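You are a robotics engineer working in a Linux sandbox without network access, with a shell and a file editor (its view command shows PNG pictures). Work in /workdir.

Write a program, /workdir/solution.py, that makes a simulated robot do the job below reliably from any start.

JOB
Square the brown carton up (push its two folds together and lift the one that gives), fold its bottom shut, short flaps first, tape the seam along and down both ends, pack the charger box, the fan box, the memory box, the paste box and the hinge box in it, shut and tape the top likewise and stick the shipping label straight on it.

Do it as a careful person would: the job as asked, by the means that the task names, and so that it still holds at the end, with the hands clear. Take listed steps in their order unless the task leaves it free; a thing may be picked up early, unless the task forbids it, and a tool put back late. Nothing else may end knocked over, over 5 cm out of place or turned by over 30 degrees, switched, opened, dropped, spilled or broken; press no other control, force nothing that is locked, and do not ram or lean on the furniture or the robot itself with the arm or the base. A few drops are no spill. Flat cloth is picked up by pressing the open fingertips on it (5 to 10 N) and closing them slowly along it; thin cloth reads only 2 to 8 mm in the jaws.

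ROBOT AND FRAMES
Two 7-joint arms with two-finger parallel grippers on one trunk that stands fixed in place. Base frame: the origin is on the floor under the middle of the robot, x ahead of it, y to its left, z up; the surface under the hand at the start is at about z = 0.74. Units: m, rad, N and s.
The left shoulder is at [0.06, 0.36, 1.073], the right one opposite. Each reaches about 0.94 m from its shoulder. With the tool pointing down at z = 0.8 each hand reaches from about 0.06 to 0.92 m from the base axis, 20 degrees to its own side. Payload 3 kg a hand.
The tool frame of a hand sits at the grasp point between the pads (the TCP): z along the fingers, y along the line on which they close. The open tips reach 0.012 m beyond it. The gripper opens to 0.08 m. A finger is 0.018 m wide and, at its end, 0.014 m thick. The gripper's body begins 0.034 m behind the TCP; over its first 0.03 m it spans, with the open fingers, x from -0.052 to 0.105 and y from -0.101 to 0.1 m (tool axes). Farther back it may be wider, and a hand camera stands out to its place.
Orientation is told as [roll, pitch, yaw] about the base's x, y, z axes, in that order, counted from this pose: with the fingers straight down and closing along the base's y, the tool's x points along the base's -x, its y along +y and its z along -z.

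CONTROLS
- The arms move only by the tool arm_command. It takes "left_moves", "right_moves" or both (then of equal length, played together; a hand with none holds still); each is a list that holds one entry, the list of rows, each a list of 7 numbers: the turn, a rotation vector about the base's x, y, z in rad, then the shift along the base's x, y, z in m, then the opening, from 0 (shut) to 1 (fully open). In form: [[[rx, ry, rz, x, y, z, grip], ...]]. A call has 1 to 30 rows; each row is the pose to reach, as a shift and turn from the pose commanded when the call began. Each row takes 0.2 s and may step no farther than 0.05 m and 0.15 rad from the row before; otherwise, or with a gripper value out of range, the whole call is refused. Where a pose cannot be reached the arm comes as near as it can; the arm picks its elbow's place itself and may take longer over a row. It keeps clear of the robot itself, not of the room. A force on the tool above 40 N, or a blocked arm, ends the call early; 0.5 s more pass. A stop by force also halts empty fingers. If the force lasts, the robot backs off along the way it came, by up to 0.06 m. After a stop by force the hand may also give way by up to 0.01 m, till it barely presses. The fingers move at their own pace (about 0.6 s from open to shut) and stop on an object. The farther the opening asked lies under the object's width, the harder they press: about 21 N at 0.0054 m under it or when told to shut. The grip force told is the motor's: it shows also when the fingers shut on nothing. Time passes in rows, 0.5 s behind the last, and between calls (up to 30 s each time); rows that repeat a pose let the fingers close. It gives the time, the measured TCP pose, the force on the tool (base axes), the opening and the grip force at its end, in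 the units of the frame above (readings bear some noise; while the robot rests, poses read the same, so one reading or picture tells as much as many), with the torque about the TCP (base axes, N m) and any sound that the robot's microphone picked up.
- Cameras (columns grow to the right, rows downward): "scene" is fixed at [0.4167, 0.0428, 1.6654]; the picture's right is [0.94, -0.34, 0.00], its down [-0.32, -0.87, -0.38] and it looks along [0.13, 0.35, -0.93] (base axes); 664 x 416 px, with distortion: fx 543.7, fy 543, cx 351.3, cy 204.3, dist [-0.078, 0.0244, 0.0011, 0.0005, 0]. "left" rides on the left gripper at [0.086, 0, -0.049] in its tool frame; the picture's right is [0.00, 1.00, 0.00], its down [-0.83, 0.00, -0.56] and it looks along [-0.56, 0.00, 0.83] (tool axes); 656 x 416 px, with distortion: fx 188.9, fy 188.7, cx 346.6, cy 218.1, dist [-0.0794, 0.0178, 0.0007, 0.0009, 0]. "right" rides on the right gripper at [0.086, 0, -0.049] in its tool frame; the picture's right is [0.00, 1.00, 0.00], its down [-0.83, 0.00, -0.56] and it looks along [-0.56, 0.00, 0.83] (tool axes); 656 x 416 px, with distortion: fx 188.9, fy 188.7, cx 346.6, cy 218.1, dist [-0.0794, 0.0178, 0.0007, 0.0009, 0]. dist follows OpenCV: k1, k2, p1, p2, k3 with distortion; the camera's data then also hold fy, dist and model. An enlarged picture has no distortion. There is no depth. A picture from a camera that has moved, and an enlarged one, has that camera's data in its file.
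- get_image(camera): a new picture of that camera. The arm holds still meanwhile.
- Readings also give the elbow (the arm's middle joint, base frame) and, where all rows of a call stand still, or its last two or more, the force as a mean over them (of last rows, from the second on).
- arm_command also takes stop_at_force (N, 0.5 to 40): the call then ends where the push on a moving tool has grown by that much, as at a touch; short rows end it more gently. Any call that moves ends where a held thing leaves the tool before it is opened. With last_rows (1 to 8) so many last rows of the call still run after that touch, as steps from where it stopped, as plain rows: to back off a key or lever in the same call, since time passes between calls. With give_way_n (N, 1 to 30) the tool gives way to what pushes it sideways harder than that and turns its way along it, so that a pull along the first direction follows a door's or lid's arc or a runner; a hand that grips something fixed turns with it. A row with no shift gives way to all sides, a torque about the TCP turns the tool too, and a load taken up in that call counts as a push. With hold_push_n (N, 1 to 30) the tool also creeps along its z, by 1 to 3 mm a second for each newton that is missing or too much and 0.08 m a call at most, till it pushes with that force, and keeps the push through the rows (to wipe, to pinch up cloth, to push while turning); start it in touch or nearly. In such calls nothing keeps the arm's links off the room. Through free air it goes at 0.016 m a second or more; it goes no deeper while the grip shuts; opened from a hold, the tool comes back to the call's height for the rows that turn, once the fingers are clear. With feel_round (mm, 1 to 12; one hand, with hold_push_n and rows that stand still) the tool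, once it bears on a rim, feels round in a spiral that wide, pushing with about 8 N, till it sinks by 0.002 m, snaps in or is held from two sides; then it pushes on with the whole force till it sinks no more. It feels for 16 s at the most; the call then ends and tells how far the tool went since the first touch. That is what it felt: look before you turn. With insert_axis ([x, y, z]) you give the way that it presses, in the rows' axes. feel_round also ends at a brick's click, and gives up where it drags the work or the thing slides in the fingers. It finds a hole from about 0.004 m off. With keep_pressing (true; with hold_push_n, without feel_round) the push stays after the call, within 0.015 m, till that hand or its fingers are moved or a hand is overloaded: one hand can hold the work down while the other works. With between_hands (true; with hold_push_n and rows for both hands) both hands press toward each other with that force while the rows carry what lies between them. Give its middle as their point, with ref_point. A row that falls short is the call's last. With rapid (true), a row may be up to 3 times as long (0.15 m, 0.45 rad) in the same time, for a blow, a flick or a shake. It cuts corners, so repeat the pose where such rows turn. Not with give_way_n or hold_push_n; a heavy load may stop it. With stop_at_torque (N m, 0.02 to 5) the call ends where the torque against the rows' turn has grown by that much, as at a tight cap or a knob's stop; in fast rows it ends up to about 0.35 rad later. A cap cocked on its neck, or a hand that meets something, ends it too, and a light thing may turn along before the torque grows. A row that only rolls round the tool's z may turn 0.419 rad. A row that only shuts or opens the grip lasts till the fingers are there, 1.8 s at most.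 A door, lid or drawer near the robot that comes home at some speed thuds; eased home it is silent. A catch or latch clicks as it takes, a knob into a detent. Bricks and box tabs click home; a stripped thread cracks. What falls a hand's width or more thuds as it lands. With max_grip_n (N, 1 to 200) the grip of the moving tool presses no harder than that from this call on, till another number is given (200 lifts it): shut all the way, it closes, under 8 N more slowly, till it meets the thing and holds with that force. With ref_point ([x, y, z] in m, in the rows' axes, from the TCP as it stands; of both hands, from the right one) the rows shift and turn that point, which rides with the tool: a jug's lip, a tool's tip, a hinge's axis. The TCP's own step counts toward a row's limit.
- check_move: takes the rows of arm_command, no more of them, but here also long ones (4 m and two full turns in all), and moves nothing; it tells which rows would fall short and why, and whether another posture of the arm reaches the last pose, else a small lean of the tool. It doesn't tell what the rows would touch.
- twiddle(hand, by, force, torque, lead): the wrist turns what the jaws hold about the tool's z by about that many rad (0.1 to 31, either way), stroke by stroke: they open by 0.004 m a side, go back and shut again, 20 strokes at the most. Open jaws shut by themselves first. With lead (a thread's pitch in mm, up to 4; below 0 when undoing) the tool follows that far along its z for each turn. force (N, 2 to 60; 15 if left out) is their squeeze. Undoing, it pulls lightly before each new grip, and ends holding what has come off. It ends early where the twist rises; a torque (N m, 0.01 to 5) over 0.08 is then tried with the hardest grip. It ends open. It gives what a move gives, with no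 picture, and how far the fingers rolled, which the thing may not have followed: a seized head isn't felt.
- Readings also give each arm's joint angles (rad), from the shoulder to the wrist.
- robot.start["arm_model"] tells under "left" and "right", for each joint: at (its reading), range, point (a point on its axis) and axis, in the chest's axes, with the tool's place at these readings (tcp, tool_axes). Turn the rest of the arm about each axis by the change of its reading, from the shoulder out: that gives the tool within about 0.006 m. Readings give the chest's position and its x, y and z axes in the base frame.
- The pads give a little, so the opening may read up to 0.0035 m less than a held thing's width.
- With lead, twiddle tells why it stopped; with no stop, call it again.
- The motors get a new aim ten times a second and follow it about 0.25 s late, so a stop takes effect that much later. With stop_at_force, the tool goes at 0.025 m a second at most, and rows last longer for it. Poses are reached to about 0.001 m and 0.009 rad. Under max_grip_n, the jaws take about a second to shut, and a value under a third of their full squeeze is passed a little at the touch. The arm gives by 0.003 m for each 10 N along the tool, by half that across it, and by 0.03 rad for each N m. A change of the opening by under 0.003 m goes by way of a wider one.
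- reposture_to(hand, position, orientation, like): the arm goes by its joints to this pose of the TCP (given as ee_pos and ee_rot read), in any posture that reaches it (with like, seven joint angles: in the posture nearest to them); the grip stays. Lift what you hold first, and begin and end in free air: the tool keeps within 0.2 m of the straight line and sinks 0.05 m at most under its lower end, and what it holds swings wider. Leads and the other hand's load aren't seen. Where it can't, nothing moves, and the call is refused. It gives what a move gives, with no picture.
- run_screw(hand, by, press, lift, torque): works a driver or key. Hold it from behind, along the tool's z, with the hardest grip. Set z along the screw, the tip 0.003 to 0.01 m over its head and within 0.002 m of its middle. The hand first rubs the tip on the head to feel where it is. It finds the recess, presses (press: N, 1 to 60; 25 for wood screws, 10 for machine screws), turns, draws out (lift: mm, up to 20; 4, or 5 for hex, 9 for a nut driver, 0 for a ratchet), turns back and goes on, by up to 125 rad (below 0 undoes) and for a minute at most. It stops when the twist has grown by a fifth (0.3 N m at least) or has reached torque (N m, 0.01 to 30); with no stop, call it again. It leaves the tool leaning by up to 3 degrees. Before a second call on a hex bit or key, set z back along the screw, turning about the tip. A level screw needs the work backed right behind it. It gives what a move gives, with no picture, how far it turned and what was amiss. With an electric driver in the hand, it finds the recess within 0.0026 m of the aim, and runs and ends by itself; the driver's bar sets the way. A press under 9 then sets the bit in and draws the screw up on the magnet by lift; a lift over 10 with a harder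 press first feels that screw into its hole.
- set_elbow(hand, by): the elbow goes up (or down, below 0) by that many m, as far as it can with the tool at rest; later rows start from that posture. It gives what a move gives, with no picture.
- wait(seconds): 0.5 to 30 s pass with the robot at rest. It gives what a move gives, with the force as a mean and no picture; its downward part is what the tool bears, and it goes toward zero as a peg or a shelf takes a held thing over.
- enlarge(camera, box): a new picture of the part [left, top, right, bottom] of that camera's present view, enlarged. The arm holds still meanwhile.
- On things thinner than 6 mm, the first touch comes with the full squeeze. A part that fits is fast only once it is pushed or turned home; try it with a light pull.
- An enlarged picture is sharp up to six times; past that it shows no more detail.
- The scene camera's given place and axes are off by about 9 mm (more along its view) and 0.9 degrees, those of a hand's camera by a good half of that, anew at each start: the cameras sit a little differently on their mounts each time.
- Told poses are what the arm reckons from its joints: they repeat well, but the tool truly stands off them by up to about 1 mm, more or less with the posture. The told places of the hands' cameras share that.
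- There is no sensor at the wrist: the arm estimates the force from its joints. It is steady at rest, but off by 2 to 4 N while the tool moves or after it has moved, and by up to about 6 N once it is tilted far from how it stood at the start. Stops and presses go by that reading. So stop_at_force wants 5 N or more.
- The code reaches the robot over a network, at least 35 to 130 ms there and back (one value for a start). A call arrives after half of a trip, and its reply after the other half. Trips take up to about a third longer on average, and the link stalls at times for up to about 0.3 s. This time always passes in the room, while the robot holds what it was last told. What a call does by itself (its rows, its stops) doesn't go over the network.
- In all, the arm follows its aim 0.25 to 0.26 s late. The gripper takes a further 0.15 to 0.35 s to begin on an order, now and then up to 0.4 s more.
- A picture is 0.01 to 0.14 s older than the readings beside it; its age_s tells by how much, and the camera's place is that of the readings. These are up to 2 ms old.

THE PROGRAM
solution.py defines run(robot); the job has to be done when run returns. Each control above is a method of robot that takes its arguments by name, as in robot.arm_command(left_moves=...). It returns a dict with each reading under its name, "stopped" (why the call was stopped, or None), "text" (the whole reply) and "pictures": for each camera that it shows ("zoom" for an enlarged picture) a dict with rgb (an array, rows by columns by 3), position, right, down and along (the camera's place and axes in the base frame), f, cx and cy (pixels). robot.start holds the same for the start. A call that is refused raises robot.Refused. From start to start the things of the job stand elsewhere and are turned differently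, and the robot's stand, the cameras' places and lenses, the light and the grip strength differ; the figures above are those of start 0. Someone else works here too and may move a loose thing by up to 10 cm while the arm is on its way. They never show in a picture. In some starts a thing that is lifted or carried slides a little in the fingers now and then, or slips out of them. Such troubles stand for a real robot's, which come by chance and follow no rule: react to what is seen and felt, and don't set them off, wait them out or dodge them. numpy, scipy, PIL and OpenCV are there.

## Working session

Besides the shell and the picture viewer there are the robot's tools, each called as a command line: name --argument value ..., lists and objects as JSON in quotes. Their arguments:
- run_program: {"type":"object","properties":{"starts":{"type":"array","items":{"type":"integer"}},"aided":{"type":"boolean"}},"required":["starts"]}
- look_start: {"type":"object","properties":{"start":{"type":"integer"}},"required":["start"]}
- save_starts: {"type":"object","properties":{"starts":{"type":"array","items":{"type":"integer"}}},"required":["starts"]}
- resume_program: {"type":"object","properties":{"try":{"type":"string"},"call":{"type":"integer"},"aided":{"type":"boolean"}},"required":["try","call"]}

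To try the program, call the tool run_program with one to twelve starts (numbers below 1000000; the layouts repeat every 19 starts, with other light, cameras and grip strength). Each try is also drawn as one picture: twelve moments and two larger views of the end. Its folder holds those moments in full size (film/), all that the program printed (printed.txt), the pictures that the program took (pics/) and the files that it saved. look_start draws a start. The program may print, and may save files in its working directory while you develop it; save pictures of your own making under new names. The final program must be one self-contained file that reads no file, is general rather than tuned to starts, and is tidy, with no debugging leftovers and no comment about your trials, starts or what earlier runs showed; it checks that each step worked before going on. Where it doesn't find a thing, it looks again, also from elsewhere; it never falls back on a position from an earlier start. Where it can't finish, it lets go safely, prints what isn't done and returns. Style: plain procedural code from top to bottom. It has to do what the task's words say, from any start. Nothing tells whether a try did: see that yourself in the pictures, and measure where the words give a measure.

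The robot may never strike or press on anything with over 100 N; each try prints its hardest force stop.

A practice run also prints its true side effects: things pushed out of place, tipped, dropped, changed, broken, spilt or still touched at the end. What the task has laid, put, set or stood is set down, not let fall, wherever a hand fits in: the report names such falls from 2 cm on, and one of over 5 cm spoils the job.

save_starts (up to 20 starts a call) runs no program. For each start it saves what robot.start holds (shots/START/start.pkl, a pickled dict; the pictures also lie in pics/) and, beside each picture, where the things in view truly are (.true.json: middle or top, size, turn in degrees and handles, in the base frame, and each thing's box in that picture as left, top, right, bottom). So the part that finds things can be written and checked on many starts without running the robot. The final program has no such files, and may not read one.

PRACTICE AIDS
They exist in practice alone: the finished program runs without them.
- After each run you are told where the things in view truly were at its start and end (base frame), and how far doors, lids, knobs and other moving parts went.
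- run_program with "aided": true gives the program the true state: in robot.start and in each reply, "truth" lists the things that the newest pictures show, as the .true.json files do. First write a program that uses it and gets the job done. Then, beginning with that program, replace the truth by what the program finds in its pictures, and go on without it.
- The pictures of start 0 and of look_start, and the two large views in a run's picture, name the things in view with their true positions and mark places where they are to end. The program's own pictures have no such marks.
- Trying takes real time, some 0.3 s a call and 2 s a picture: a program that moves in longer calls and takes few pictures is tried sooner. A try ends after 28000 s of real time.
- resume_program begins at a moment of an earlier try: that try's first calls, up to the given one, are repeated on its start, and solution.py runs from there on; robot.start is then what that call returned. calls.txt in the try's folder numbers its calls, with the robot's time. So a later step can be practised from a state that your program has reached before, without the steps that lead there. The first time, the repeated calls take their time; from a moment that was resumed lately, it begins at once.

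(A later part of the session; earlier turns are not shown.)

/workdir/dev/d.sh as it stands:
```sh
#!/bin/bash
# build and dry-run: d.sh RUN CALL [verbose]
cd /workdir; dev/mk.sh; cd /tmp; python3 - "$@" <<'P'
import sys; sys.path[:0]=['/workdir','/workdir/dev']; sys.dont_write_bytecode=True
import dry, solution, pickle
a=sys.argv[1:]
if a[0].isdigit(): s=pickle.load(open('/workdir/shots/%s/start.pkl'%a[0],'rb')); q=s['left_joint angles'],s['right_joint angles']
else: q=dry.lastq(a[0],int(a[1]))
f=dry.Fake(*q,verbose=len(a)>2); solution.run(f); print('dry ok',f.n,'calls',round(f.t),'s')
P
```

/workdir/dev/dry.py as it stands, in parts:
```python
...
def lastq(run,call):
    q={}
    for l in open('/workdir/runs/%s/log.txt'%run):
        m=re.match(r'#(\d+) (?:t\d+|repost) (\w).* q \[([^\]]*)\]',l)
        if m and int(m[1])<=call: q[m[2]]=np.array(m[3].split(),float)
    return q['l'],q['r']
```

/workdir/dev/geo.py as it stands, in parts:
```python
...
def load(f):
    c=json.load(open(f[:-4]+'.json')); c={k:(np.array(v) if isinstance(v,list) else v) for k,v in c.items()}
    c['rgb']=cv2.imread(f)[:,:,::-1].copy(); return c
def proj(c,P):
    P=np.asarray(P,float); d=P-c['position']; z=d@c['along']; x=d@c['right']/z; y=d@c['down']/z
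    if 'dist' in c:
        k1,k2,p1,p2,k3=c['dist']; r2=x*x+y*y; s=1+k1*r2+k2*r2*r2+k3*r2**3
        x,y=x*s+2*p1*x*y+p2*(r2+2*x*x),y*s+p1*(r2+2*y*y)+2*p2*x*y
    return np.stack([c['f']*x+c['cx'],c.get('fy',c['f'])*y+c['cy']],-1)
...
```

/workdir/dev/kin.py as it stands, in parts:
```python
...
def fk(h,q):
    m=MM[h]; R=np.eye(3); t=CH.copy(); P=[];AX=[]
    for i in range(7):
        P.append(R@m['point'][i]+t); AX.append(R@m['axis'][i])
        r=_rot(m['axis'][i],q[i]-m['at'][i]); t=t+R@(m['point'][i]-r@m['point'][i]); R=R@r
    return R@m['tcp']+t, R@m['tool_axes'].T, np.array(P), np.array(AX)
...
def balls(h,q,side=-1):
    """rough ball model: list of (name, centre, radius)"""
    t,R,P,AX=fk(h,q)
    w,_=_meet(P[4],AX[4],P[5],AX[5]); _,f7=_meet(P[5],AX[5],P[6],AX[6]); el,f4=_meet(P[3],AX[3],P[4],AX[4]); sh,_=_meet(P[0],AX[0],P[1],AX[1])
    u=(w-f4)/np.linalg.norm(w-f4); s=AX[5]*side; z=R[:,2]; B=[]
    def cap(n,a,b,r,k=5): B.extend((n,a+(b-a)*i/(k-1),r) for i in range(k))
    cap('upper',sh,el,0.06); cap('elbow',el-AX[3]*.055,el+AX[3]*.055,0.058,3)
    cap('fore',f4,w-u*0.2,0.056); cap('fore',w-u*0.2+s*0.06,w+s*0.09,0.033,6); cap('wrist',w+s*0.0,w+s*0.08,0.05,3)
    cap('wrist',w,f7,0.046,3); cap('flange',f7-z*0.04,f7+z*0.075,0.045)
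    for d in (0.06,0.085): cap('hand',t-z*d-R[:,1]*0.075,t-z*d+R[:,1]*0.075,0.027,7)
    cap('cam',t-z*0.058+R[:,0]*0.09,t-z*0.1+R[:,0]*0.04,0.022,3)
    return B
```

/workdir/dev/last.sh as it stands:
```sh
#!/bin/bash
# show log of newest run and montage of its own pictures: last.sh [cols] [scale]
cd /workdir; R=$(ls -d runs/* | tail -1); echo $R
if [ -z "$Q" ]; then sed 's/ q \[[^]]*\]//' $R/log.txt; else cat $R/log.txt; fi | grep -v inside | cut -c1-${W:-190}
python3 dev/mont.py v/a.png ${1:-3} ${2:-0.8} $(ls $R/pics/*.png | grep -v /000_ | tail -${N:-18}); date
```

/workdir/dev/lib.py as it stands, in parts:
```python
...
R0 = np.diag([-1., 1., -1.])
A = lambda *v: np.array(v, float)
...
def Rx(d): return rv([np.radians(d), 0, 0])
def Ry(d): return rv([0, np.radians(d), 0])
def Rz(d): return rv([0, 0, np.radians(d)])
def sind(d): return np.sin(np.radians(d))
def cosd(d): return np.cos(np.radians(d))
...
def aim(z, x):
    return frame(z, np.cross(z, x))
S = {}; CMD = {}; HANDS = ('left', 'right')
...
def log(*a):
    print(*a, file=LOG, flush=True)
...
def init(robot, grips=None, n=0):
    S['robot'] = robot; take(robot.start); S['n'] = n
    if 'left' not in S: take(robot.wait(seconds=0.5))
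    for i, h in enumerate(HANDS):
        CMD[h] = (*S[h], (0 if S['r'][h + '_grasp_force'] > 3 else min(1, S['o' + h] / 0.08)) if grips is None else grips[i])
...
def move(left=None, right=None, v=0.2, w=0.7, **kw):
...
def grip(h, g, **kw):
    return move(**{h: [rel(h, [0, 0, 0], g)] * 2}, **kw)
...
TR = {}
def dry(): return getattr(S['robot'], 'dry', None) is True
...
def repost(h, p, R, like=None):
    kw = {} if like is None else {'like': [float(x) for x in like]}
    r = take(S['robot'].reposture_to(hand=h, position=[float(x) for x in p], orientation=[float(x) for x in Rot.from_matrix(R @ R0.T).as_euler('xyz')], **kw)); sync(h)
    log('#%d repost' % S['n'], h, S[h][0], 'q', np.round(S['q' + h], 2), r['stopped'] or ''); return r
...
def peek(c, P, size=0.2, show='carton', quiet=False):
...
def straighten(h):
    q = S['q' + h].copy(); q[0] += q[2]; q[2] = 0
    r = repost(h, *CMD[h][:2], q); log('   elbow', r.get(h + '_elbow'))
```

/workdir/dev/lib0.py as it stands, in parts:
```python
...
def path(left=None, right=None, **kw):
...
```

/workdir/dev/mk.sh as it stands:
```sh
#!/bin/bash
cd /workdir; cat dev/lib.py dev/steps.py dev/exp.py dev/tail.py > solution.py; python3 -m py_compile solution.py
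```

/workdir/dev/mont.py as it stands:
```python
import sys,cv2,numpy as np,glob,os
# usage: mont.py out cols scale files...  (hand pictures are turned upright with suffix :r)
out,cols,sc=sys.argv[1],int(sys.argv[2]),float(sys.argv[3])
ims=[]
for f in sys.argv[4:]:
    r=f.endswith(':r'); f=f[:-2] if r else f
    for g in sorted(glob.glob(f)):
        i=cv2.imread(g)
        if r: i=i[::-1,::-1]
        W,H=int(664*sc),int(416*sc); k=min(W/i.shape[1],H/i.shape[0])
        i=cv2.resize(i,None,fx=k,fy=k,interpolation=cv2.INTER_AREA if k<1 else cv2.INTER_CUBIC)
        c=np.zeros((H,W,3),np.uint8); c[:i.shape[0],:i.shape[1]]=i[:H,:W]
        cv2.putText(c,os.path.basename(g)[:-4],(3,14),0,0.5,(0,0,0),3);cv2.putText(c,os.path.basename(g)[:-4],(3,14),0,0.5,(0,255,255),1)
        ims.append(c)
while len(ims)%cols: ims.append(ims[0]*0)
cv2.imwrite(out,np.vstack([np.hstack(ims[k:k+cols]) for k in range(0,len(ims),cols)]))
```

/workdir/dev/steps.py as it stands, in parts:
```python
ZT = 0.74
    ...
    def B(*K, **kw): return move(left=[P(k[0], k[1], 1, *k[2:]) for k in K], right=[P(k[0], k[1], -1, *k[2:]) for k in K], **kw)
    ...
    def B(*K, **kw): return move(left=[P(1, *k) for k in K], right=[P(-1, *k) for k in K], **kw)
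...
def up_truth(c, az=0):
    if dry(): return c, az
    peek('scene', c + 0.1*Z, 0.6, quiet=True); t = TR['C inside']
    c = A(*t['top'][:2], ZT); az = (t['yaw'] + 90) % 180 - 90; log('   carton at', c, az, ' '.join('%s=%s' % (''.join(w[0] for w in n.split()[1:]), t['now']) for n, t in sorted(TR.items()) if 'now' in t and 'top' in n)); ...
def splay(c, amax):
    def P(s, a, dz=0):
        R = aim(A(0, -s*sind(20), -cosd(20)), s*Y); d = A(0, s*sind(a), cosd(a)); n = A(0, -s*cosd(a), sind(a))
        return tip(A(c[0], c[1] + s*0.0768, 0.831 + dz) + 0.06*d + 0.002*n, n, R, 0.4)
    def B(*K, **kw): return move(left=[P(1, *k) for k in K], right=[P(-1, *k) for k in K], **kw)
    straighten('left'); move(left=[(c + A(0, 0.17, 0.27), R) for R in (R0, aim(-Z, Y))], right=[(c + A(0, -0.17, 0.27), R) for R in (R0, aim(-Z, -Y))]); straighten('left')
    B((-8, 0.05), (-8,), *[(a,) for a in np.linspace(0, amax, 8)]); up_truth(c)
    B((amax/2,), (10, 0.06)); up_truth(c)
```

```bash
cd /workdir && dev/last.sh 4 0.6
```

```text
runs/021_start13
#100 repost left [0.4982 0.2341 1.0303] 
#101 t197 l p [0.4982 0.2342 1.0303] err [0.  0.1 0. ] 0.1 F [-0.5, 0.3, -0.3] o 0.08 
#101 t197 r p [ 0.4982 -0.1067  1.01  ] err [ 0.2 -0.7  0. ] 0.4 F [0.3, 0.8, -1.0] o 0.08 
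#102 t200 l p [0.4979 0.1689 0.8526] err [-0.1  0.   0. ] 0.1 F [1.3, -1.4, 1.5] o 0.08 
#102 t200 r p [ 0.4983 -0.0417  0.8531] err [ 0.3 -0.8  0.5] 0.3 F [-0.2, 0.3, 1.2] o 0.08 
  peek#104 bbf=90.3 btf=0.5 bw=92.6 fbf=90.3 lw=87.4 rbf=90.8 rtf=-0.0 rw=87.4
      C [0.5, 0.141, 0.861] yaw -179.0 tilt 90 [0.816, 0.907] 
#105 t202 l p [0.4992 0.1567 0.8523] err [ 1.2  3.3 -0.3] 0.5 F [2.9, 6.6, 0.1] o 0.08 
#105 t202 r p [ 0.4985 -0.0294  0.8528] err [ 0.5 -4.   0.2] 0.6 F [-2.0, -7.4, 1.7] o 0.08 
#106 t205 l p [0.4982 0.1347 0.9387] err [ 0.2  3.5 -1.3] 0.2 F [2.1, 8.1, 0.8] o 0.08 
#106 t205 r p [ 0.499  -0.0471  0.9391] err [ 1.  -3.9 -0.9] 0.2 F [1.3, -7.2, 0.2] o 0.08 
  peek#107 bbf=90.3 btf=0.3 bw=92.6 fbf=90.3 ftf=1.2 lbf=90.2 ltf=0.0 lw=87.4 rbf=90.8 rw=87.4
      C [0.512, 0.12, 0.935] yaw 2.0 tilt 90 [0.825, 1.045] 
#108 t209 l p [0.4406 0.1883 0.8153] err [ 0.6  3.3 -0.4] 0.4 F [1.8, 6.7, 0.3] o 0.08 
#108 t209 r p [0.4414 0.0009 0.8145] err [ 1.4 -4.1 -1.2] 0.3 F [2.0, -7.2, 0.6] o 0.08 
  peek#109 bbf=90.2 btf=0.3 bw=92.6 fbf=90.3 ftf=1.2 lbf=90.0 lw=87.4 rbf=90.0 rw=87.4
      C [0.437, 0.171, 0.794] yaw 0.0 tilt 89 [0.747, 0.841] 
#110 t211 l p [0.4403 0.1878 0.8065] err [0.3 2.8 0.8] 0.5 F [1.3, 6.6, 4.4] o 0.08 
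#110 t211 r p [0.4409 0.0004 0.8066] err [ 0.9 -4.6  0.9] 0.4 F [1.9, -8.9, 4.8] o 0.08 
#111 t212 l p [0.4397 0.1966 0.8051] err [-0.3  0.1 -0.6] 0.3 F [0.5, -0.7, -0.3] o 0.08 
#111 t212 r p [ 0.4405 -0.0068  0.8052] err [ 0.5 -0.3 -0.5] 0.2 F [0.8, 0.5, 1.9] o 0.08 
#112 t214 l p [0.44   0.2378 1.0102] err [ 0.   0.4 -0.4] 0.3 F [1.2, 0.0, -0.2] o 0.08 
#112 t214 r p [ 0.4402 -0.0481  1.0104] err [ 0.2 -0.7 -0.2] 0.4 F [-1.5, -0.3, 1.8] o 0.08 
  peek#113 bbf=90.2 btf=0.3 bw=92.6 fbf=90.3 ftf=1.2 ltf=0.0 lw=87.4 rtf=-0.0 rw=87.4
      C [0.437, 0.171, 0.787] yaw 0.0 tilt 90 [0.742, 0.833] 
   carton at [0.437 0.094 0.74 ] 0.0 btf=0.3 ftf=1.2 ltf=0.0 rtf=-0.0
#115 repost left [0.4401 0.2371 1.0109] 
   elbow [0.018, 0.371, 1.3971]
#116 t221 l p [0.4367 0.2643 1.0096] err [-0.3  0.3 -0.4] 0.4 F [1.1, -0.3, -0.8] o 0.08 
#116 t221 r p [ 0.4374 -0.0762  1.0094] err [ 0.4 -0.2 -0.6] 0.4 F [0.1, 1.5, -1.0] o 0.08 
#117 repost left [0.4371 0.2644 1.0102] 
   elbow [0.0159, 0.3841, 1.396]
#118 t225 l p [0.4366 0.2192 0.8834] err [-0.4 -1.8  1.4] 0.4 F [0.8, -5.3, 4.5] o 0.0319 
#118 t225 r p [ 0.4374 -0.0325  0.8837] err [0.4 0.5 1.7] 0.0 F [-2.7, 5.6, 3.1] o 0.0321 
   carton at [0.436 0.098 0.74 ] 0.0 btf=-59.2 ftf=-55.6 ltf=0.0 rtf=-0.0
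#120 t226 l p [0.4368 0.1751 0.964 ] err [-0.2  0.4  0.6] 0.1 F [1.2, -2.8, -0.3] o 0.0319 
#120 t226 r p [0.4379 0.0121 0.9635] err [ 0.9 -1.2  0.1] 0.3 F [-0.4, -0.2, -0.7] o 0.0321 
   carton at [0.436 0.099 0.74 ] 0.0 btf=-27.4 ftf=-25.4 ltf=0.0 rtf=-0.0
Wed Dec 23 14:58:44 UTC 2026
```

View /workdir/v/a.png

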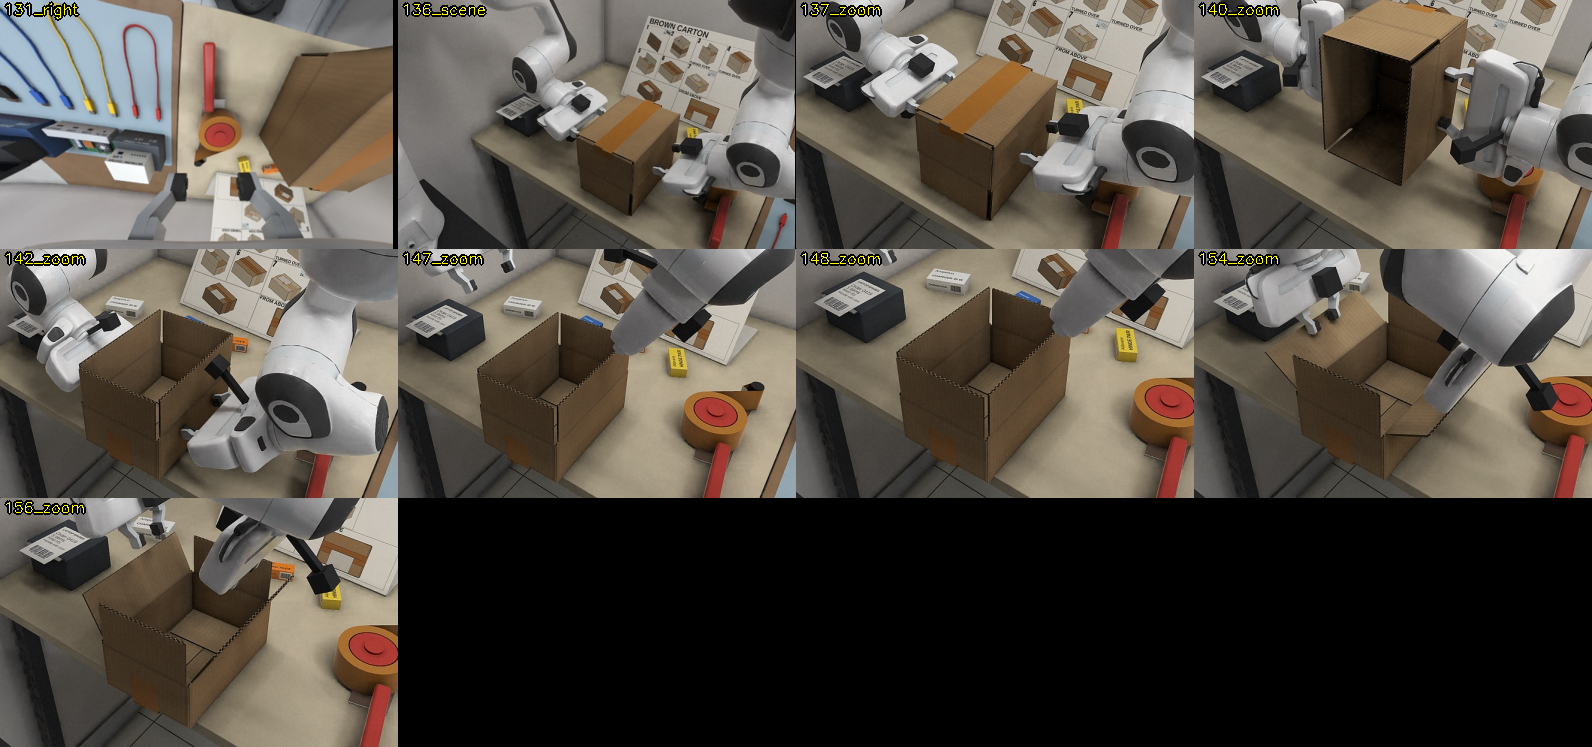

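```bash
cd /workdir
cat > /tmp/h.py <<'E'
import sys; sys.path[:0]=['/workdir/dev','/workdir']
import os; os.chdir('/tmp')
from geo import *; from solution import aim,A,X,Y,Z,R0,Rz,Ry,sind,cosd
out=[]
for f,p,R in (('147',A(.4402,-.0481,1.0104),Ry(180)@aim(A(0,cosd(60),sind(60)),-Z)),('137',A(.4983,-.0417,.8531),aim(A(0,cosd(18),-sind(18)),-Z)),('154',A(.4366,.2192,.8834),aim(A(0,-sind(20),-cosd(20)),Y)),('140',A(.499,-.0471,.9391),Ry(90)@aim(Y,-Z))):
    c=load('/workdir/runs/021_start13/pics/%s_zoom.png'%f); k=4; im=cv2.resize(c['rgb'][:,:,::-1],None,fx=k,fy=k,interpolation=cv2.INTER_CUBIC)
    def box(lo,hi,col):
        V=np.array([[(lo,hi)[i>>a&1][a] for a in range(3)] for i in range(8)]); U=(proj(c,p+V@R.T)*k).astype(int)
        for i in range(8):
            for a in range(3):
                if not i>>a&1: cv2.line(im,tuple(map(int,U[i])),tuple(map(int,U[i|1<<a])),col,1)
    box((-.032,-.1,-.1034),(.032,.1,-.037),(0,255,0)); box((-.052,-.015,-.064),(-.032,.015,-.034),(0,0,255)); box((.075,-.015,-.075),(.105,.015,-.04),(255,0,0))
    u,v=(proj(c,p-R[:,2]*.06)*k).astype(int); im=cv2.copyMakeBorder(im,500,500,500,500,0); out.append(im[v+500-330:v+500+330,u+500-400:u+500+400])
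cv2.imwrite('/workdir/v/a.png',np.vstack([np.hstack(out[:2]),np.hstack(out[2:])]))
E
python3 /tmp/h.py
```

```text
(no output)
```

View /workdir/v/a.png

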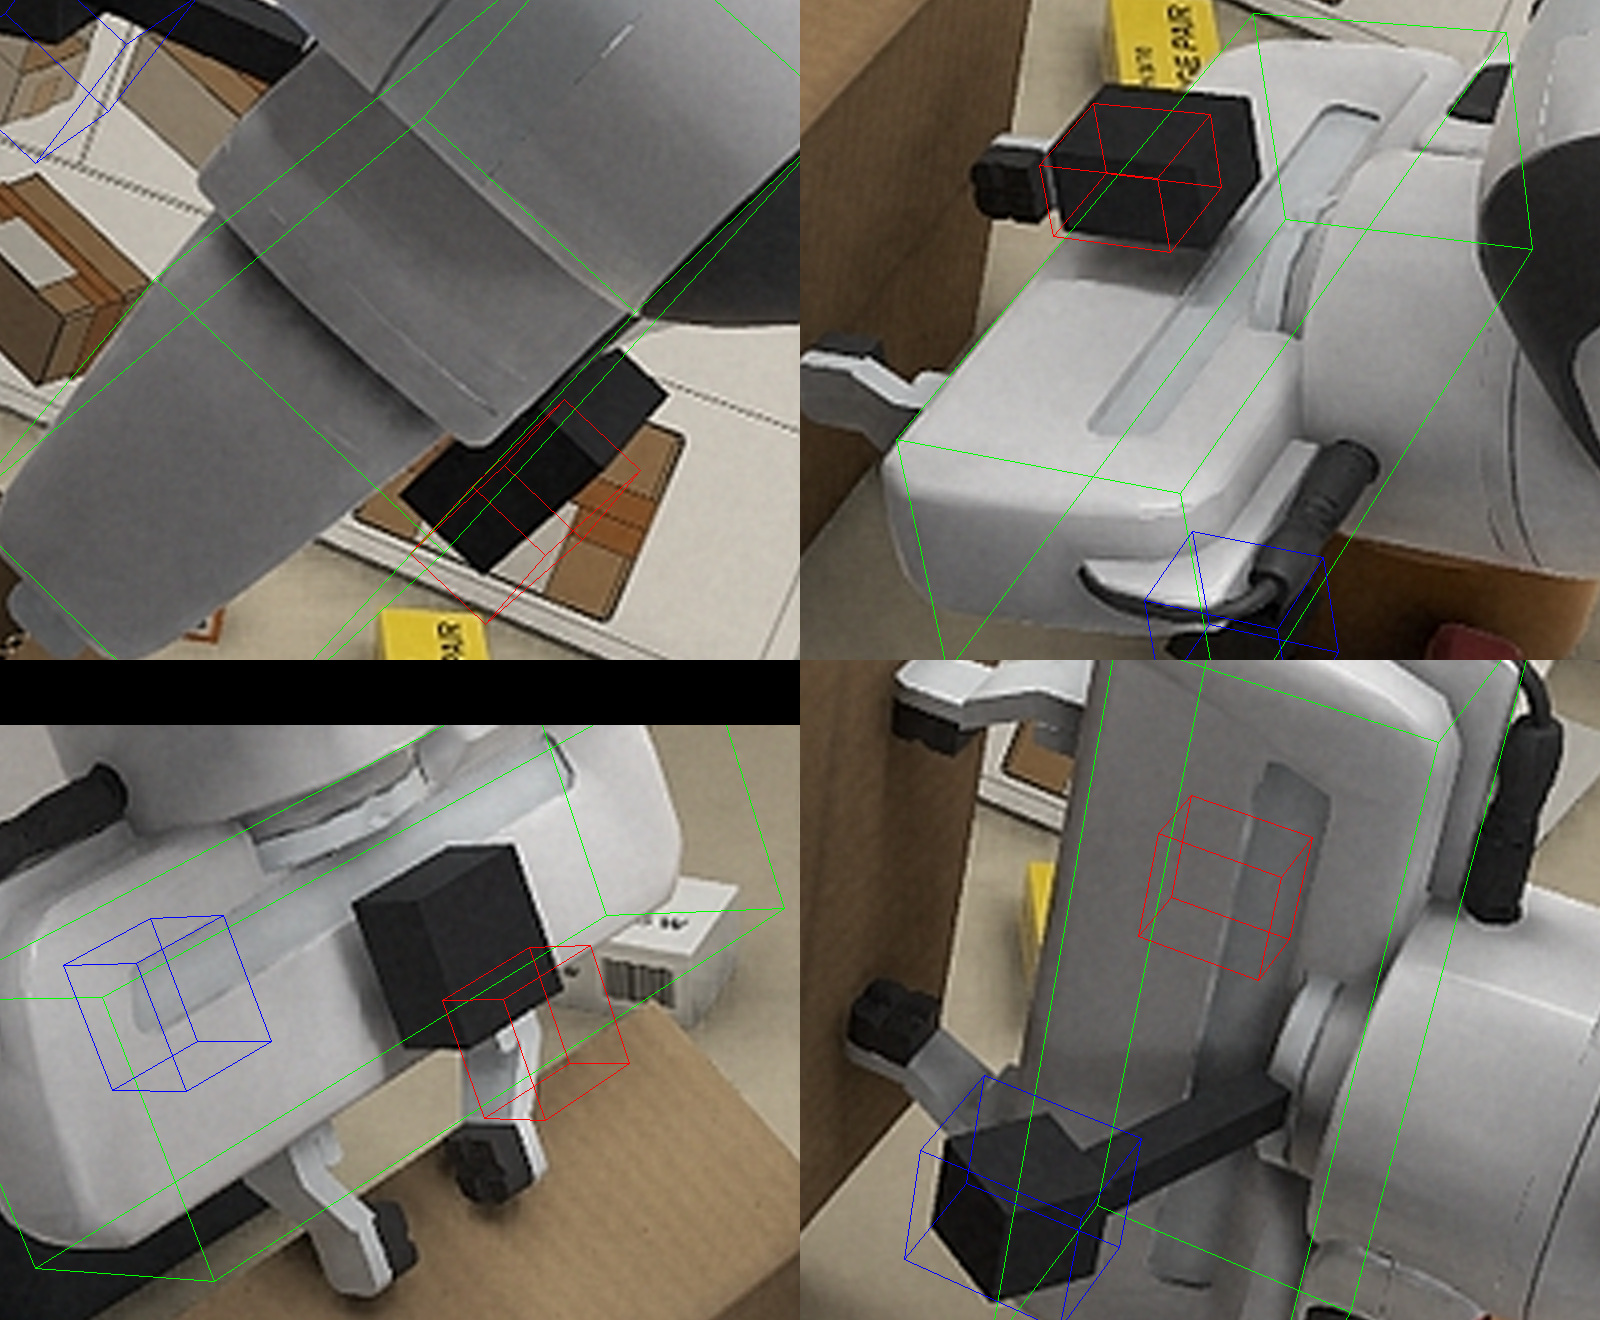

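```bash
cd /workdir
cat >> dev/lib.py <<'E'
SIDE = {'left': 1, 'right': -1}
def wrist_angle(h, p, R):
    s = SIDE[h]; w = p - 0.2*R[:, 2]; d = np.degrees(np.arctan2(w[1] - s*0.36, w[0] - 0.06)); yaw = np.degrees(np.arctan2(-R[0, 1], R[1, 1]))
    return d, (s*(yaw - d) + 225) % 360 - 225
def travel(h, p, R):
    d, q7 = wrist_angle(h, p, R)
    return repost(h, p, R, [-SIDE[h]*np.radians(d), 0, 0, 2.3, 0, 0.8, np.radians(q7)])
E
python3 - <<'E'
s=open('/workdir/dev/kin.py').read()
s=s.replace("    return B","    cap('cam',t-z*0.048-R[:,0]*0.038,t-z*0.065-R[:,0]*0.038,0.015,2)\n    return B")
open('/workdir/dev/kin.py','w').write(s)
E
cat >> dev/steps.py <<'E'
BOXES = {'paste': (.07, .026, .024), 'hinge': (.075, .034, .024), 'charger': (.09, .048, .03), 'fan': (.055, .055, .022), 'memory': (.08, .042, .018)}
def park(h): travel(h, A(0.42, 0.38 if h == 'left' else -0.27, 1.05), R0)
def pick(h, name, p, yaw, roll=0, delta=0):
    l, w, t = BOXES[name]; R = Rz(yaw + delta) @ Rx(roll) @ Ry(8) @ R0; top = A(p[0], p[1], ZT + t + 0.002)
    g = min(1, (w/cosd(delta) + 0.018*sind(abs(delta)) + 0.014)/0.08)
    travel(h, A(p[0] - 0.02, p[1], 0.97), R)
    move(**{h: [(top + 0.04*Z, R, g)]}); move(**{h: [(top, R, g)]}, v=0.05); grip(h, 0)
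    move(**{h: [(top + 0.04*Z, R), (A(p[0] - 0.02, p[1], 0.98), R)]}); peek(h, S[h][0], 0.2, quiet=True)
    if not dry():
        T = TR[name + ' box']; log('  held', name, 'yaw', T['yaw'], 'tilt', T['tilt'], 'in tool', (A(*T['centre']) - S[h][0]) @ S[h][1])
def place(h, name, c, x, y, floor, roll, tilt, drop=0.001):
    l, w, t = BOXES[name]; s = SIDE[h]; R = Ry(-roll) @ Rz(-s*90) @ Ry(tilt) @ R0
    K = np.array([(i*l/2, j*w/2, -t - 0.002) for i in (1, -1) for j in (1, -1)]) @ (R @ R0.T @ Ry(-8)).T
    p = A(c[0] + x, c[1] + s*y, floor + drop - K[:, 2].min())
    travel(h, A(p[0], p[1], 0.98), R); move(**{h: (p + 0.1*Z, R)}); move(**{h: (p, R)}, v=0.06); peek('scene', c + 0.1*Z, 0.4, quiet=True)
    grip(h, (w + 0.016)/0.08); move(**{h: (p + 0.2*Z, R)}); peek(h, c + 0.03*Z, 0.35, show=' '.join(list(BOXES)[:list(BOXES).index(name) + 1]))
E
cat > dev/exp.py <<'E'
def run(robot):
    init(robot, (.4, .4), 121)
    c = A(0.439, 0.099, ZT)
    splay(c, 82, True); c[1] = up_truth(c)[0][1]
    park('left')
    pick('right', 'paste', (0.739, 0.104), 110, roll=-25); place('right', 'paste', c, -0.034, -0.002, 0.747, -26, 15)
    pick('right', 'hinge', (0.735, -0.013), 29, delta=-25); place('right', 'hinge', c, 0.031, -0.002, 0.747, 26, 15)
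    park('right')
E
python3 - <<'E'
s=open('/workdir/dev/steps.py').read()
s=s.replace("def splay(c, amax):","def splay(c, amax, skip=False):").replace("    straighten('left'); move(left=[(c + A(0, 0.17","    if not skip: straighten('left'); move(left=[(c + A(0, 0.17")
open('/workdir/dev/steps.py','w').write(s)
E
dev/d.sh 021_start13 121 v
```

```text
#1 splay:258  arms 0.057 cam/cam [ 0.6  0.  -0.3  2.7  0.9  0.4 -2.1] [ 0.5  0.2  0.2  2.5  0.8  0.3 -1.6]
#2 splay:259   [ 0.6 -0.3 -0.2  2.7  0.5  0.6 -1.6] [ 0.6  0.   0.1  2.4  0.5  0.5 -1.2]
#3 travel:135 repost  [-0.1 -0.6 -0.   2.7 -0.   1.  -0.1] [ 0.6  0.   0.1  2.4  0.5  0.5 -1.2]
#4 travel:135 repost  [-0.1 -0.6 -0.   2.7 -0.   1.  -0.1] [ 0.7  0.8 -0.1  1.3 -0.3  0.7 -1. ]
#5 pick:266   [-0.1 -0.6 -0.   2.7 -0.   1.  -0.1] [ 0.7  1.1 -0.1  1.2 -0.3  0.5 -1. ]
#6 pick:266  r items -0.009 hand [-0.1 -0.6 -0.   2.7 -0.   1.  -0.1] [ 0.7  1.2 -0.1  1.1 -0.3  0.5 -1. ]
#7 pick:266  r items -0.009 hand [-0.1 -0.6 -0.   2.7 -0.   1.  -0.1] [ 0.7  1.2 -0.1  1.1 -0.3  0.5 -1. ]
#8 pick:267   [-0.1 -0.6 -0.   2.7 -0.   1.  -0.1] [ 0.7  0.7 -0.1  1.3 -0.3  0.7 -1. ]
#9 travel:135 repost  [-0.1 -0.6 -0.   2.7 -0.   1.  -0.1] [ 0.9  0.5  0.   1.6  0.2  1.6 -0.8]
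#10 place:274   [-0.1 -0.6 -0.   2.7 -0.   1.  -0.1] [ 0.9  0.6  0.   1.7  0.2  1.4 -0.8]
#11 place:274   [-0.1 -0.6 -0.   2.7 -0.   1.  -0.1] [ 0.9  0.8  0.   1.6  0.2  1.2 -0.8]
#12 place:275   [-0.1 -0.6 -0.   2.7 -0.   1.  -0.1] [ 0.9  0.8  0.   1.6  0.2  1.2 -0.8]
#13 place:275   [-0.1 -0.6 -0.   2.7 -0.   1.  -0.1] [ 0.9  0.5  0.   1.6  0.2  1.6 -0.8]
#14 travel:135 repost  [-0.1 -0.6 -0.   2.7 -0.   1.  -0.1] [0.5 0.8 0.  1.  0.  1.4 0.4]
#15 pick:266   [-0.1 -0.6 -0.   2.7 -0.   1.  -0.1] [0.5 1.1 0.  0.9 0.  1.2 0.4]
#16 pick:266   [-0.1 -0.6 -0.   2.7 -0.   1.  -0.1] [0.5 1.2 0.  0.9 0.  1.2 0.4]
#17 pick:266   [-0.1 -0.6 -0.   2.7 -0.   1.  -0.1] [0.5 1.2 0.  0.9 0.  1.2 0.4]
#18 pick:267   [-0.1 -0.6 -0.   2.7 -0.   1.  -0.1] [0.5 0.8 0.  1.  0.  1.4 0.4]
#19 travel:135 repost arms 0.053 wrist/flange [-0.1 -0.6 -0.   2.7 -0.   1.  -0.1] [ 1.   0.3 -0.1  1.9 -0.6  1.  -0.2]
#20 place:274  arms 0.069 wrist/flange [-0.1 -0.6 -0.   2.7 -0.   1.  -0.1] [ 1.   0.5 -0.1  2.  -0.7  0.8 -0. ]
#21 place:274   [-0.1 -0.6 -0.   2.7 -0.   1.  -0.1] [ 1.   0.7 -0.1  1.9 -0.8  0.7  0.1]
#22 place:275   [-0.1 -0.6 -0.   2.7 -0.   1.  -0.1] [ 1.   0.7 -0.1  1.9 -0.8  0.7  0.1]
#23 place:275  arms 0.051 wrist/flange [-0.1 -0.6 -0.   2.7 -0.   1.  -0.1] [ 1.   0.3 -0.1  1.9 -0.6  1.  -0.2]
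#24 travel:135 repost arms 0.051 wrist/flange [-0.1 -0.6 -0.   2.7 -0.   1.  -0.1] [ 0.2 -0.5 -0.   2.6 -0.   1.   0.2]
dry ok 24 calls 48 s
```

```bash
cd /workdir && python3 - <<'E'
s=open('/workdir/dev/steps.py').read()
s=s.replace("A(0.42, 0.38 if h == 'left' else -0.27, 1.05)","A(0.56, 0.39, 1.2) if h == 'left' else A(0.45, -0.3, 1.05)")
s=s.replace("B((-8, 0.05), (-8,), *[(a,) for a in np.linspace(0, amax, 8)])","a0 = 15 if skip else -8; B((a0, 0.05), (a0,), *[(a,) for a in np.linspace(a0 + 8, amax, 8)])")
open('/workdir/dev/steps.py','w').write(s)
E
dev/d.sh 021_start13 121
```

```text
#6 pick:266  r items -0.009 hand
#7 pick:266  r items -0.009 hand
dry ok 24 calls 48 s
```

resume_program --try "021_start13" --call 121 --aided true

```text
start 13: the program ran to its end; ended at 238 s after 9 calls; force stops 0; side effects: px carton right top is still touched; picture: runs/022_start13/film.png
truly, at the start (base frame, m): brown carton middle [0.477, 0.163, 0.742], turned -69.0 degrees; charger box middle [0.714, 0.407, 0.755], turned -72.0 degrees; brown carton inside top [0.44, 0.149, 0.818], turned -69.0 degrees; fan box middle [0.739, 0.224, 0.751], turned -98.0 degrees; memory box middle [0.667, 0.14, 0.749], turned -83.0 degrees; paste box middle [0.739, 0.104, 0.752], turned -70.0 degrees; hinge box middle [0.735, -0.013, 0.752], turned 29.0 degrees; shipping label middle [0.48, 0.459, 0.815], turned -92.0 degrees; label feeder middle [0.506, 0.458, 0.777], turned -92.0 degrees; brown carton left top flap middle [0.538, 0.225, 0.748], turned to 0.0 degrees (shut 90.0, open 0.0); brown carton left wall middle [0.464, 0.196, 0.748], turned to 2.0 degrees (shut 90.0, open 0.0); brown carton back top flap middle [0.609, 0.054, 0.751], turned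 to 0.0 degrees (shut 90.0, open 0.0); brown carton front top flap middle [0.555, 0.194, 0.742], turned to 0.0 degrees (shut 90.0, open 0.0); brown carton left bottom flap middle [0.389, 0.167, 0.748], turned to 0.0 degrees (shut 90.0, open 0.0); brown carton back wall middle [0.531, 0.024, 0.751], turned to 178.0 degrees (shut 90.0, open 0.0); red tape gun middle [0.552, -0.161, 0.769], turned 10.0 degrees
truly, at the end (base frame, m): brown carton middle [0.438, 0.177, 0.787], turned 0.0 degrees; charger box middle [0.714, 0.407, 0.755], turned -72.0 degrees; brown carton inside top [0.438, 0.1, 0.748], turned 0.0 degrees; fan box middle [0.739, 0.224, 0.751], turned -98.0 degrees; memory box middle [0.667, 0.14, 0.749], turned -83.0 degrees; paste box middle [0.739, 0.104, 0.752], turned -70.0 degrees; hinge box middle [0.735, -0.013, 0.752], turned 29.0 degrees; shipping label middle [0.48, 0.459, 0.815], turned -92.0 degrees; carton leaflet middle [0.912, 0.099, 0.873], turned -95.0 degrees; brown carton right wall middle [0.553, 0.1, 0.787], turned to 87.4 degrees (shut 90.0, open 0.0); brown carton right top flap middle [0.553, 0.1, 0.867], turned to 0.8 degrees (shut 90.0, open 0.0); brown carton right bottom flap middle [0.515, 0.098, 0.746], turned to 89.9 degrees (shut 90.0, open 0.0); brown carton back wall middle [0.445, 0.023, 0.787], turned to 92.6 degrees (shut 90.0, open 0.0); brown carton back bottom flap middle [0.445, 0.061, 0.742], turned to 90.2 degrees (shut 90.0, open 0.0); red tape gun middle [0.553, -0.16, 0.769], turned 10.0 degrees; brown carton front bottom flap middle [0.438, 0.138, 0.742], turned to 90.3 degrees (shut 90.0, open 0.0)
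truly, parts that move: brown carton left top flap turns from 90 (shut) to 0 (open) degrees: 0 at the start, 0 to 0 on the way, 0 at the end; brown carton left wall turns from 90 (shut) to 0 (open) degrees: 2 at the start, 2 to 87.4 on the way, 87.4 at the end; brown carton back top flap turns from 90 (shut) to 0 (open) degrees: 0 at the start, -82.2 to 0.5 on the way, -40.4 at the end; brown carton front top flap turns from 90 (shut) to 0 (open) degrees: 0 at the start, -83.3 to 1.3 on the way, -40.9 at the end; brown carton left bottom flap turns from 90 (shut) to 0 (open) degrees: 0 at the start, 0 to 90.2 on the way, 90 at the end; brown carton back wall turns from 90 (shut) to 0 (open) degrees: 178 at the start, 92.6 to 178 on the way, 92.6 at the end; brown carton front bottom flap turns from 90 (shut) to 0 (open) degrees: 90.3 at the start, 90.3 to 90.3 on the way, 90.3 at the end; brown carton back bottom flap turns from 90 (shut) to 0 (open) degrees: 90.3 at the start, 90.2 to 90.3 on the way, 90.2 at the end
```

```bash
cd /workdir && W=400 dev/last.sh 4 0.6; python3 dev/mont.py v/a.png 2 0.9 runs/022*/film/1[01]*.png
```

```text
runs/022_start13
#122 t229 l p [0.4395 0.2376 0.8577] err [ 0.5 -0.9  0.7] 0.3 F [1.9, -3.3, 3.0] o 0.0319 
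#122 t229 r p [ 0.4392 -0.0396  0.8579] err [0.2 0.9 0.9] 0.3 F [0.7, 6.0, 2.6] o 0.032 
   carton at [0.436 0.099 0.74 ] 0.0 btf=-82.2 ftf=-83.3 ltf=0.0 rtf=-0.0
#125 t231 l p [0.4393 0.1788 0.9624] err [ 0.3 -0.9 -1. ] 0.1 F [1.4, 0.4, -0.1] o 0.0319 
#125 t231 r p [0.4387 0.0183 0.9623] err [-0.3 -0.  -1.1] 0.1 F [-0.7, 1.1, -3.9] o 0.0321 
   carton at [0.436 0.099 0.74 ] 0.0 btf=-40.4 ftf=-40.9 ltf=0.0 rtf=-0.0
   carton at [0.436 0.099 0.74 ] 0.0 btf=-40.4 ftf=-40.9 ltf=0.0 rtf=-0.0
#128 repost left [0.5603 0.3905 1.2003] 
#129 repost right [0.7192 0.1036 0.9695] 
#130 t238 r p [0.7382 0.1041 0.8223] err [-0.8  0.1 16.3] 0.3 F [-1.5, -0.4, 1.9] o 0.04 stopped in row 5 (right hand): the arm was blocked (forearm on something outside); the commanded pose is now the measured one
     the right forearm leant on something, up to 24 N 
ABORT move failed
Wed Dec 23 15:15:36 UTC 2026
```

View /workdir/v/a.png

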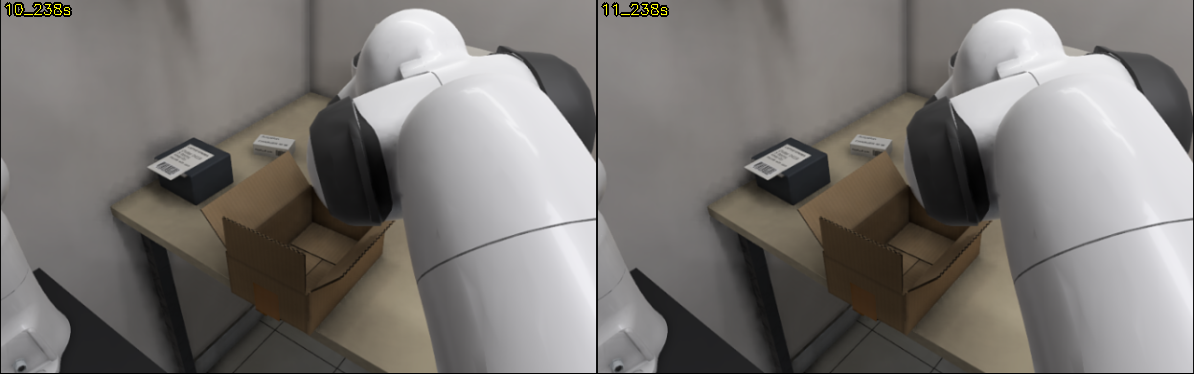

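```bash
cd /workdir
python3 - <<'E'
import json,glob,sys,numpy as np
sys.path.insert(0,'dev')
for s in range(19):
    T={}
    for f in glob.glob('/workdir/shots/%d/pics/*.true.json'%s):
        for t in json.load(open(f))['things']: T[t['name']]=t
    g=T['red tape gun']['centre']
    if 'carton leaflet' in T: t=T['carton leaflet']; print(s,np.round(np.array(t['centre'])-[g[0]-.552,g[1]+.161,0],3),t.get('size'),t['yaw'],t.get('tilt'))
from kin import *
R0=np.diag([-1.,1,-1]); r=lambda a,d:Rot.from_euler(a,d,degrees=True).as_matrix()
print(open('runs/022_start13/log.txt').read().split('#130')[1][:200])
import re
q=np.array(re.findall(r'#130.* q \[([^\]]*)\]',open('runs/022_start13/log.txt').read())[0].split(),float)
for n,c,rad in balls('right',q):
    d=np.linalg.norm(np.maximum(np.maximum(np.array([.551,.025,.8])-c,c-np.array([.555,.175,.905])),0))-rad
    if d<0.03: print(n,np.round(c,3),rad,round(d,3))
t,R,P,AX=fk('right',q); B=balls('right',q); print([ (n,np.round((c-t)@R,3)) for n,c,_ in B if n in('wrist','flange')]); print(np.linalg.norm(P[3]-P[1]))
E
grep -ho '"name": "carton leaflet"[^}]*}' runs/*/pics/*.json 2>/dev/null | head -3; ls pics | head -30
```

```text
1 [0.897 0.14  0.873] [0.42, 0.193, 0.265] -90.0 0
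 t238 r p [0.7382 0.1041 0.8223] err [-0.8  0.1 16.3] 0.3 F [-1.5, -0.4, 1.9] o 0.04 q [ 0.82  1.07 -0.29  1.2  -0.07  0.53 -1.11] stopped in row 5 (right hand): the arm was blocked (forearm on someth
[('wrist', array([ 0.039,  0.079, -0.207])), ('wrist', array([ 0.075,  0.061, -0.207])), ('wrist', array([ 0.111,  0.043, -0.207])), ('wrist', array([ 0.039,  0.079, -0.207])), ('wrist', array([ 0.02 ,  0.039, -0.207])), ('wrist', array([ 0.   ,  0.   , -0.207])), ('flange', array([ 0.   ,  0.   , -0.247])), ('flange', array([ 0.   ,  0.   , -0.218])), ('flange', array([ 0.  ,  0.  , -0.19])), ('flange', array([ 0.   ,  0.   , -0.161])), ('flange', array([ 0.   ,  0.   , -0.132]))]
0.32663883794346465
```

```bash
cd /workdir && python3 - <<'E'
import json,glob,sys,numpy as np,cv2
sys.path.insert(0,'dev')
from kin import *; from geo import *
q=np.array([0.82,1.07,-0.29,1.2,-0.07,0.53,-1.11])
c=load('runs/021_start13/pics/136_scene.png'); im=cv2.resize(cv2.imread(glob.glob('runs/022_start13/film/11*')[0]),None,fx=2,fy=2)
for n,p,rad in balls('right',q):
    d=np.linalg.norm(np.maximum(np.maximum(np.array([.551,.025,.8])-p,p-np.array([.555,.175,.905])),0))-rad
    if d<0.07: print(n,np.round(p,3),rad,round(d,3))
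    if n in('wrist','fore','flange'): cv2.circle(im,tuple(int(v*2) for v in proj(c,p)),int(2*rad*c['f']/((p-c['position'])@c['along'])),(0,0,255) if n=='wrist' else (0,255,0),1)
print(fk('right',q)[0]); cv2.imwrite('v/a.png',im)
E
```

```text
wrist [0.593 0.039 0.983] 0.05 0.037
wrist [0.618 0.011 0.995] 0.05 0.061
wrist [0.593 0.039 0.983] 0.046 0.041
wrist [0.621 0.07  0.998] 0.046 0.068
hand [0.65  0.079 0.848] 0.027 0.068
hand [0.639 0.079 0.871] 0.027 0.057
[0.74074893 0.10335575 0.82628826]
```

View /workdir/v/a.png

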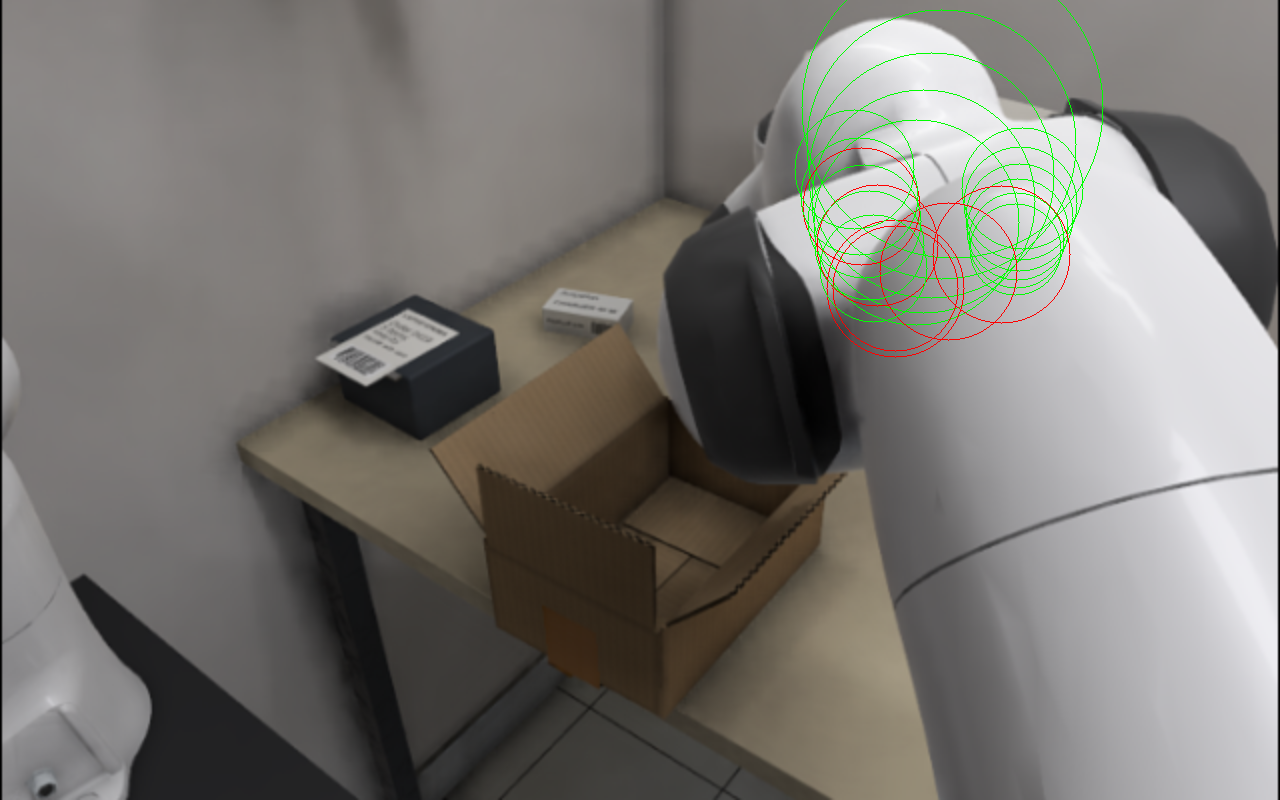

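```bash
cd /workdir && python3 - <<'E'
import json,glob,sys,numpy as np,cv2
sys.path.insert(0,'dev')
from kin import *; from geo import *; import dry
out=[]
for f,call in (('136_scene',102),('142_zoom',108)):
    c=load('runs/021_start13/pics/%s.png'%f); im=c['rgb'][:,:,::-1].copy()
    for h,q in zip(('left','right'),dry.lastq('021_start13',call)):
        for n,p,rad in balls(h,q,1):
            if n in('wrist','fore'): cv2.circle(im,tuple(int(v) for v in proj(c,p)),int(rad*c['f']/((p-c['position'])@c['along'])),(0,0,255) if n=='wrist' else (0,255,0),1)
    out.append(cv2.resize(im,(664,416)))
for s in (1,13):
    st=pickle.load(open('shots/%d/start.pkl'%s,'rb')); c=st['pictures']['scene']; c={k:np.array(v) for k,v in c.items()}; im=c['rgb'][:,:,::-1].copy()
    for h in ('left','right'):
        for n,p,rad in balls(h,st[h+'_joint angles'],1):
            if n in('wrist','fore'): cv2.circle(im,tuple(int(v) for v in proj(c,p)),abs(int(rad*c['f']/((p-c['position'])@c['along']))),(0,0,255) if n=='wrist' else (0,255,0),1)
    out.append(cv2.resize(im,(664,416)))
cv2.imwrite('v/a.png',np.vstack([np.hstack(out[:2]),np.hstack(out[2:])]))
E
```

```text
(no output)
```

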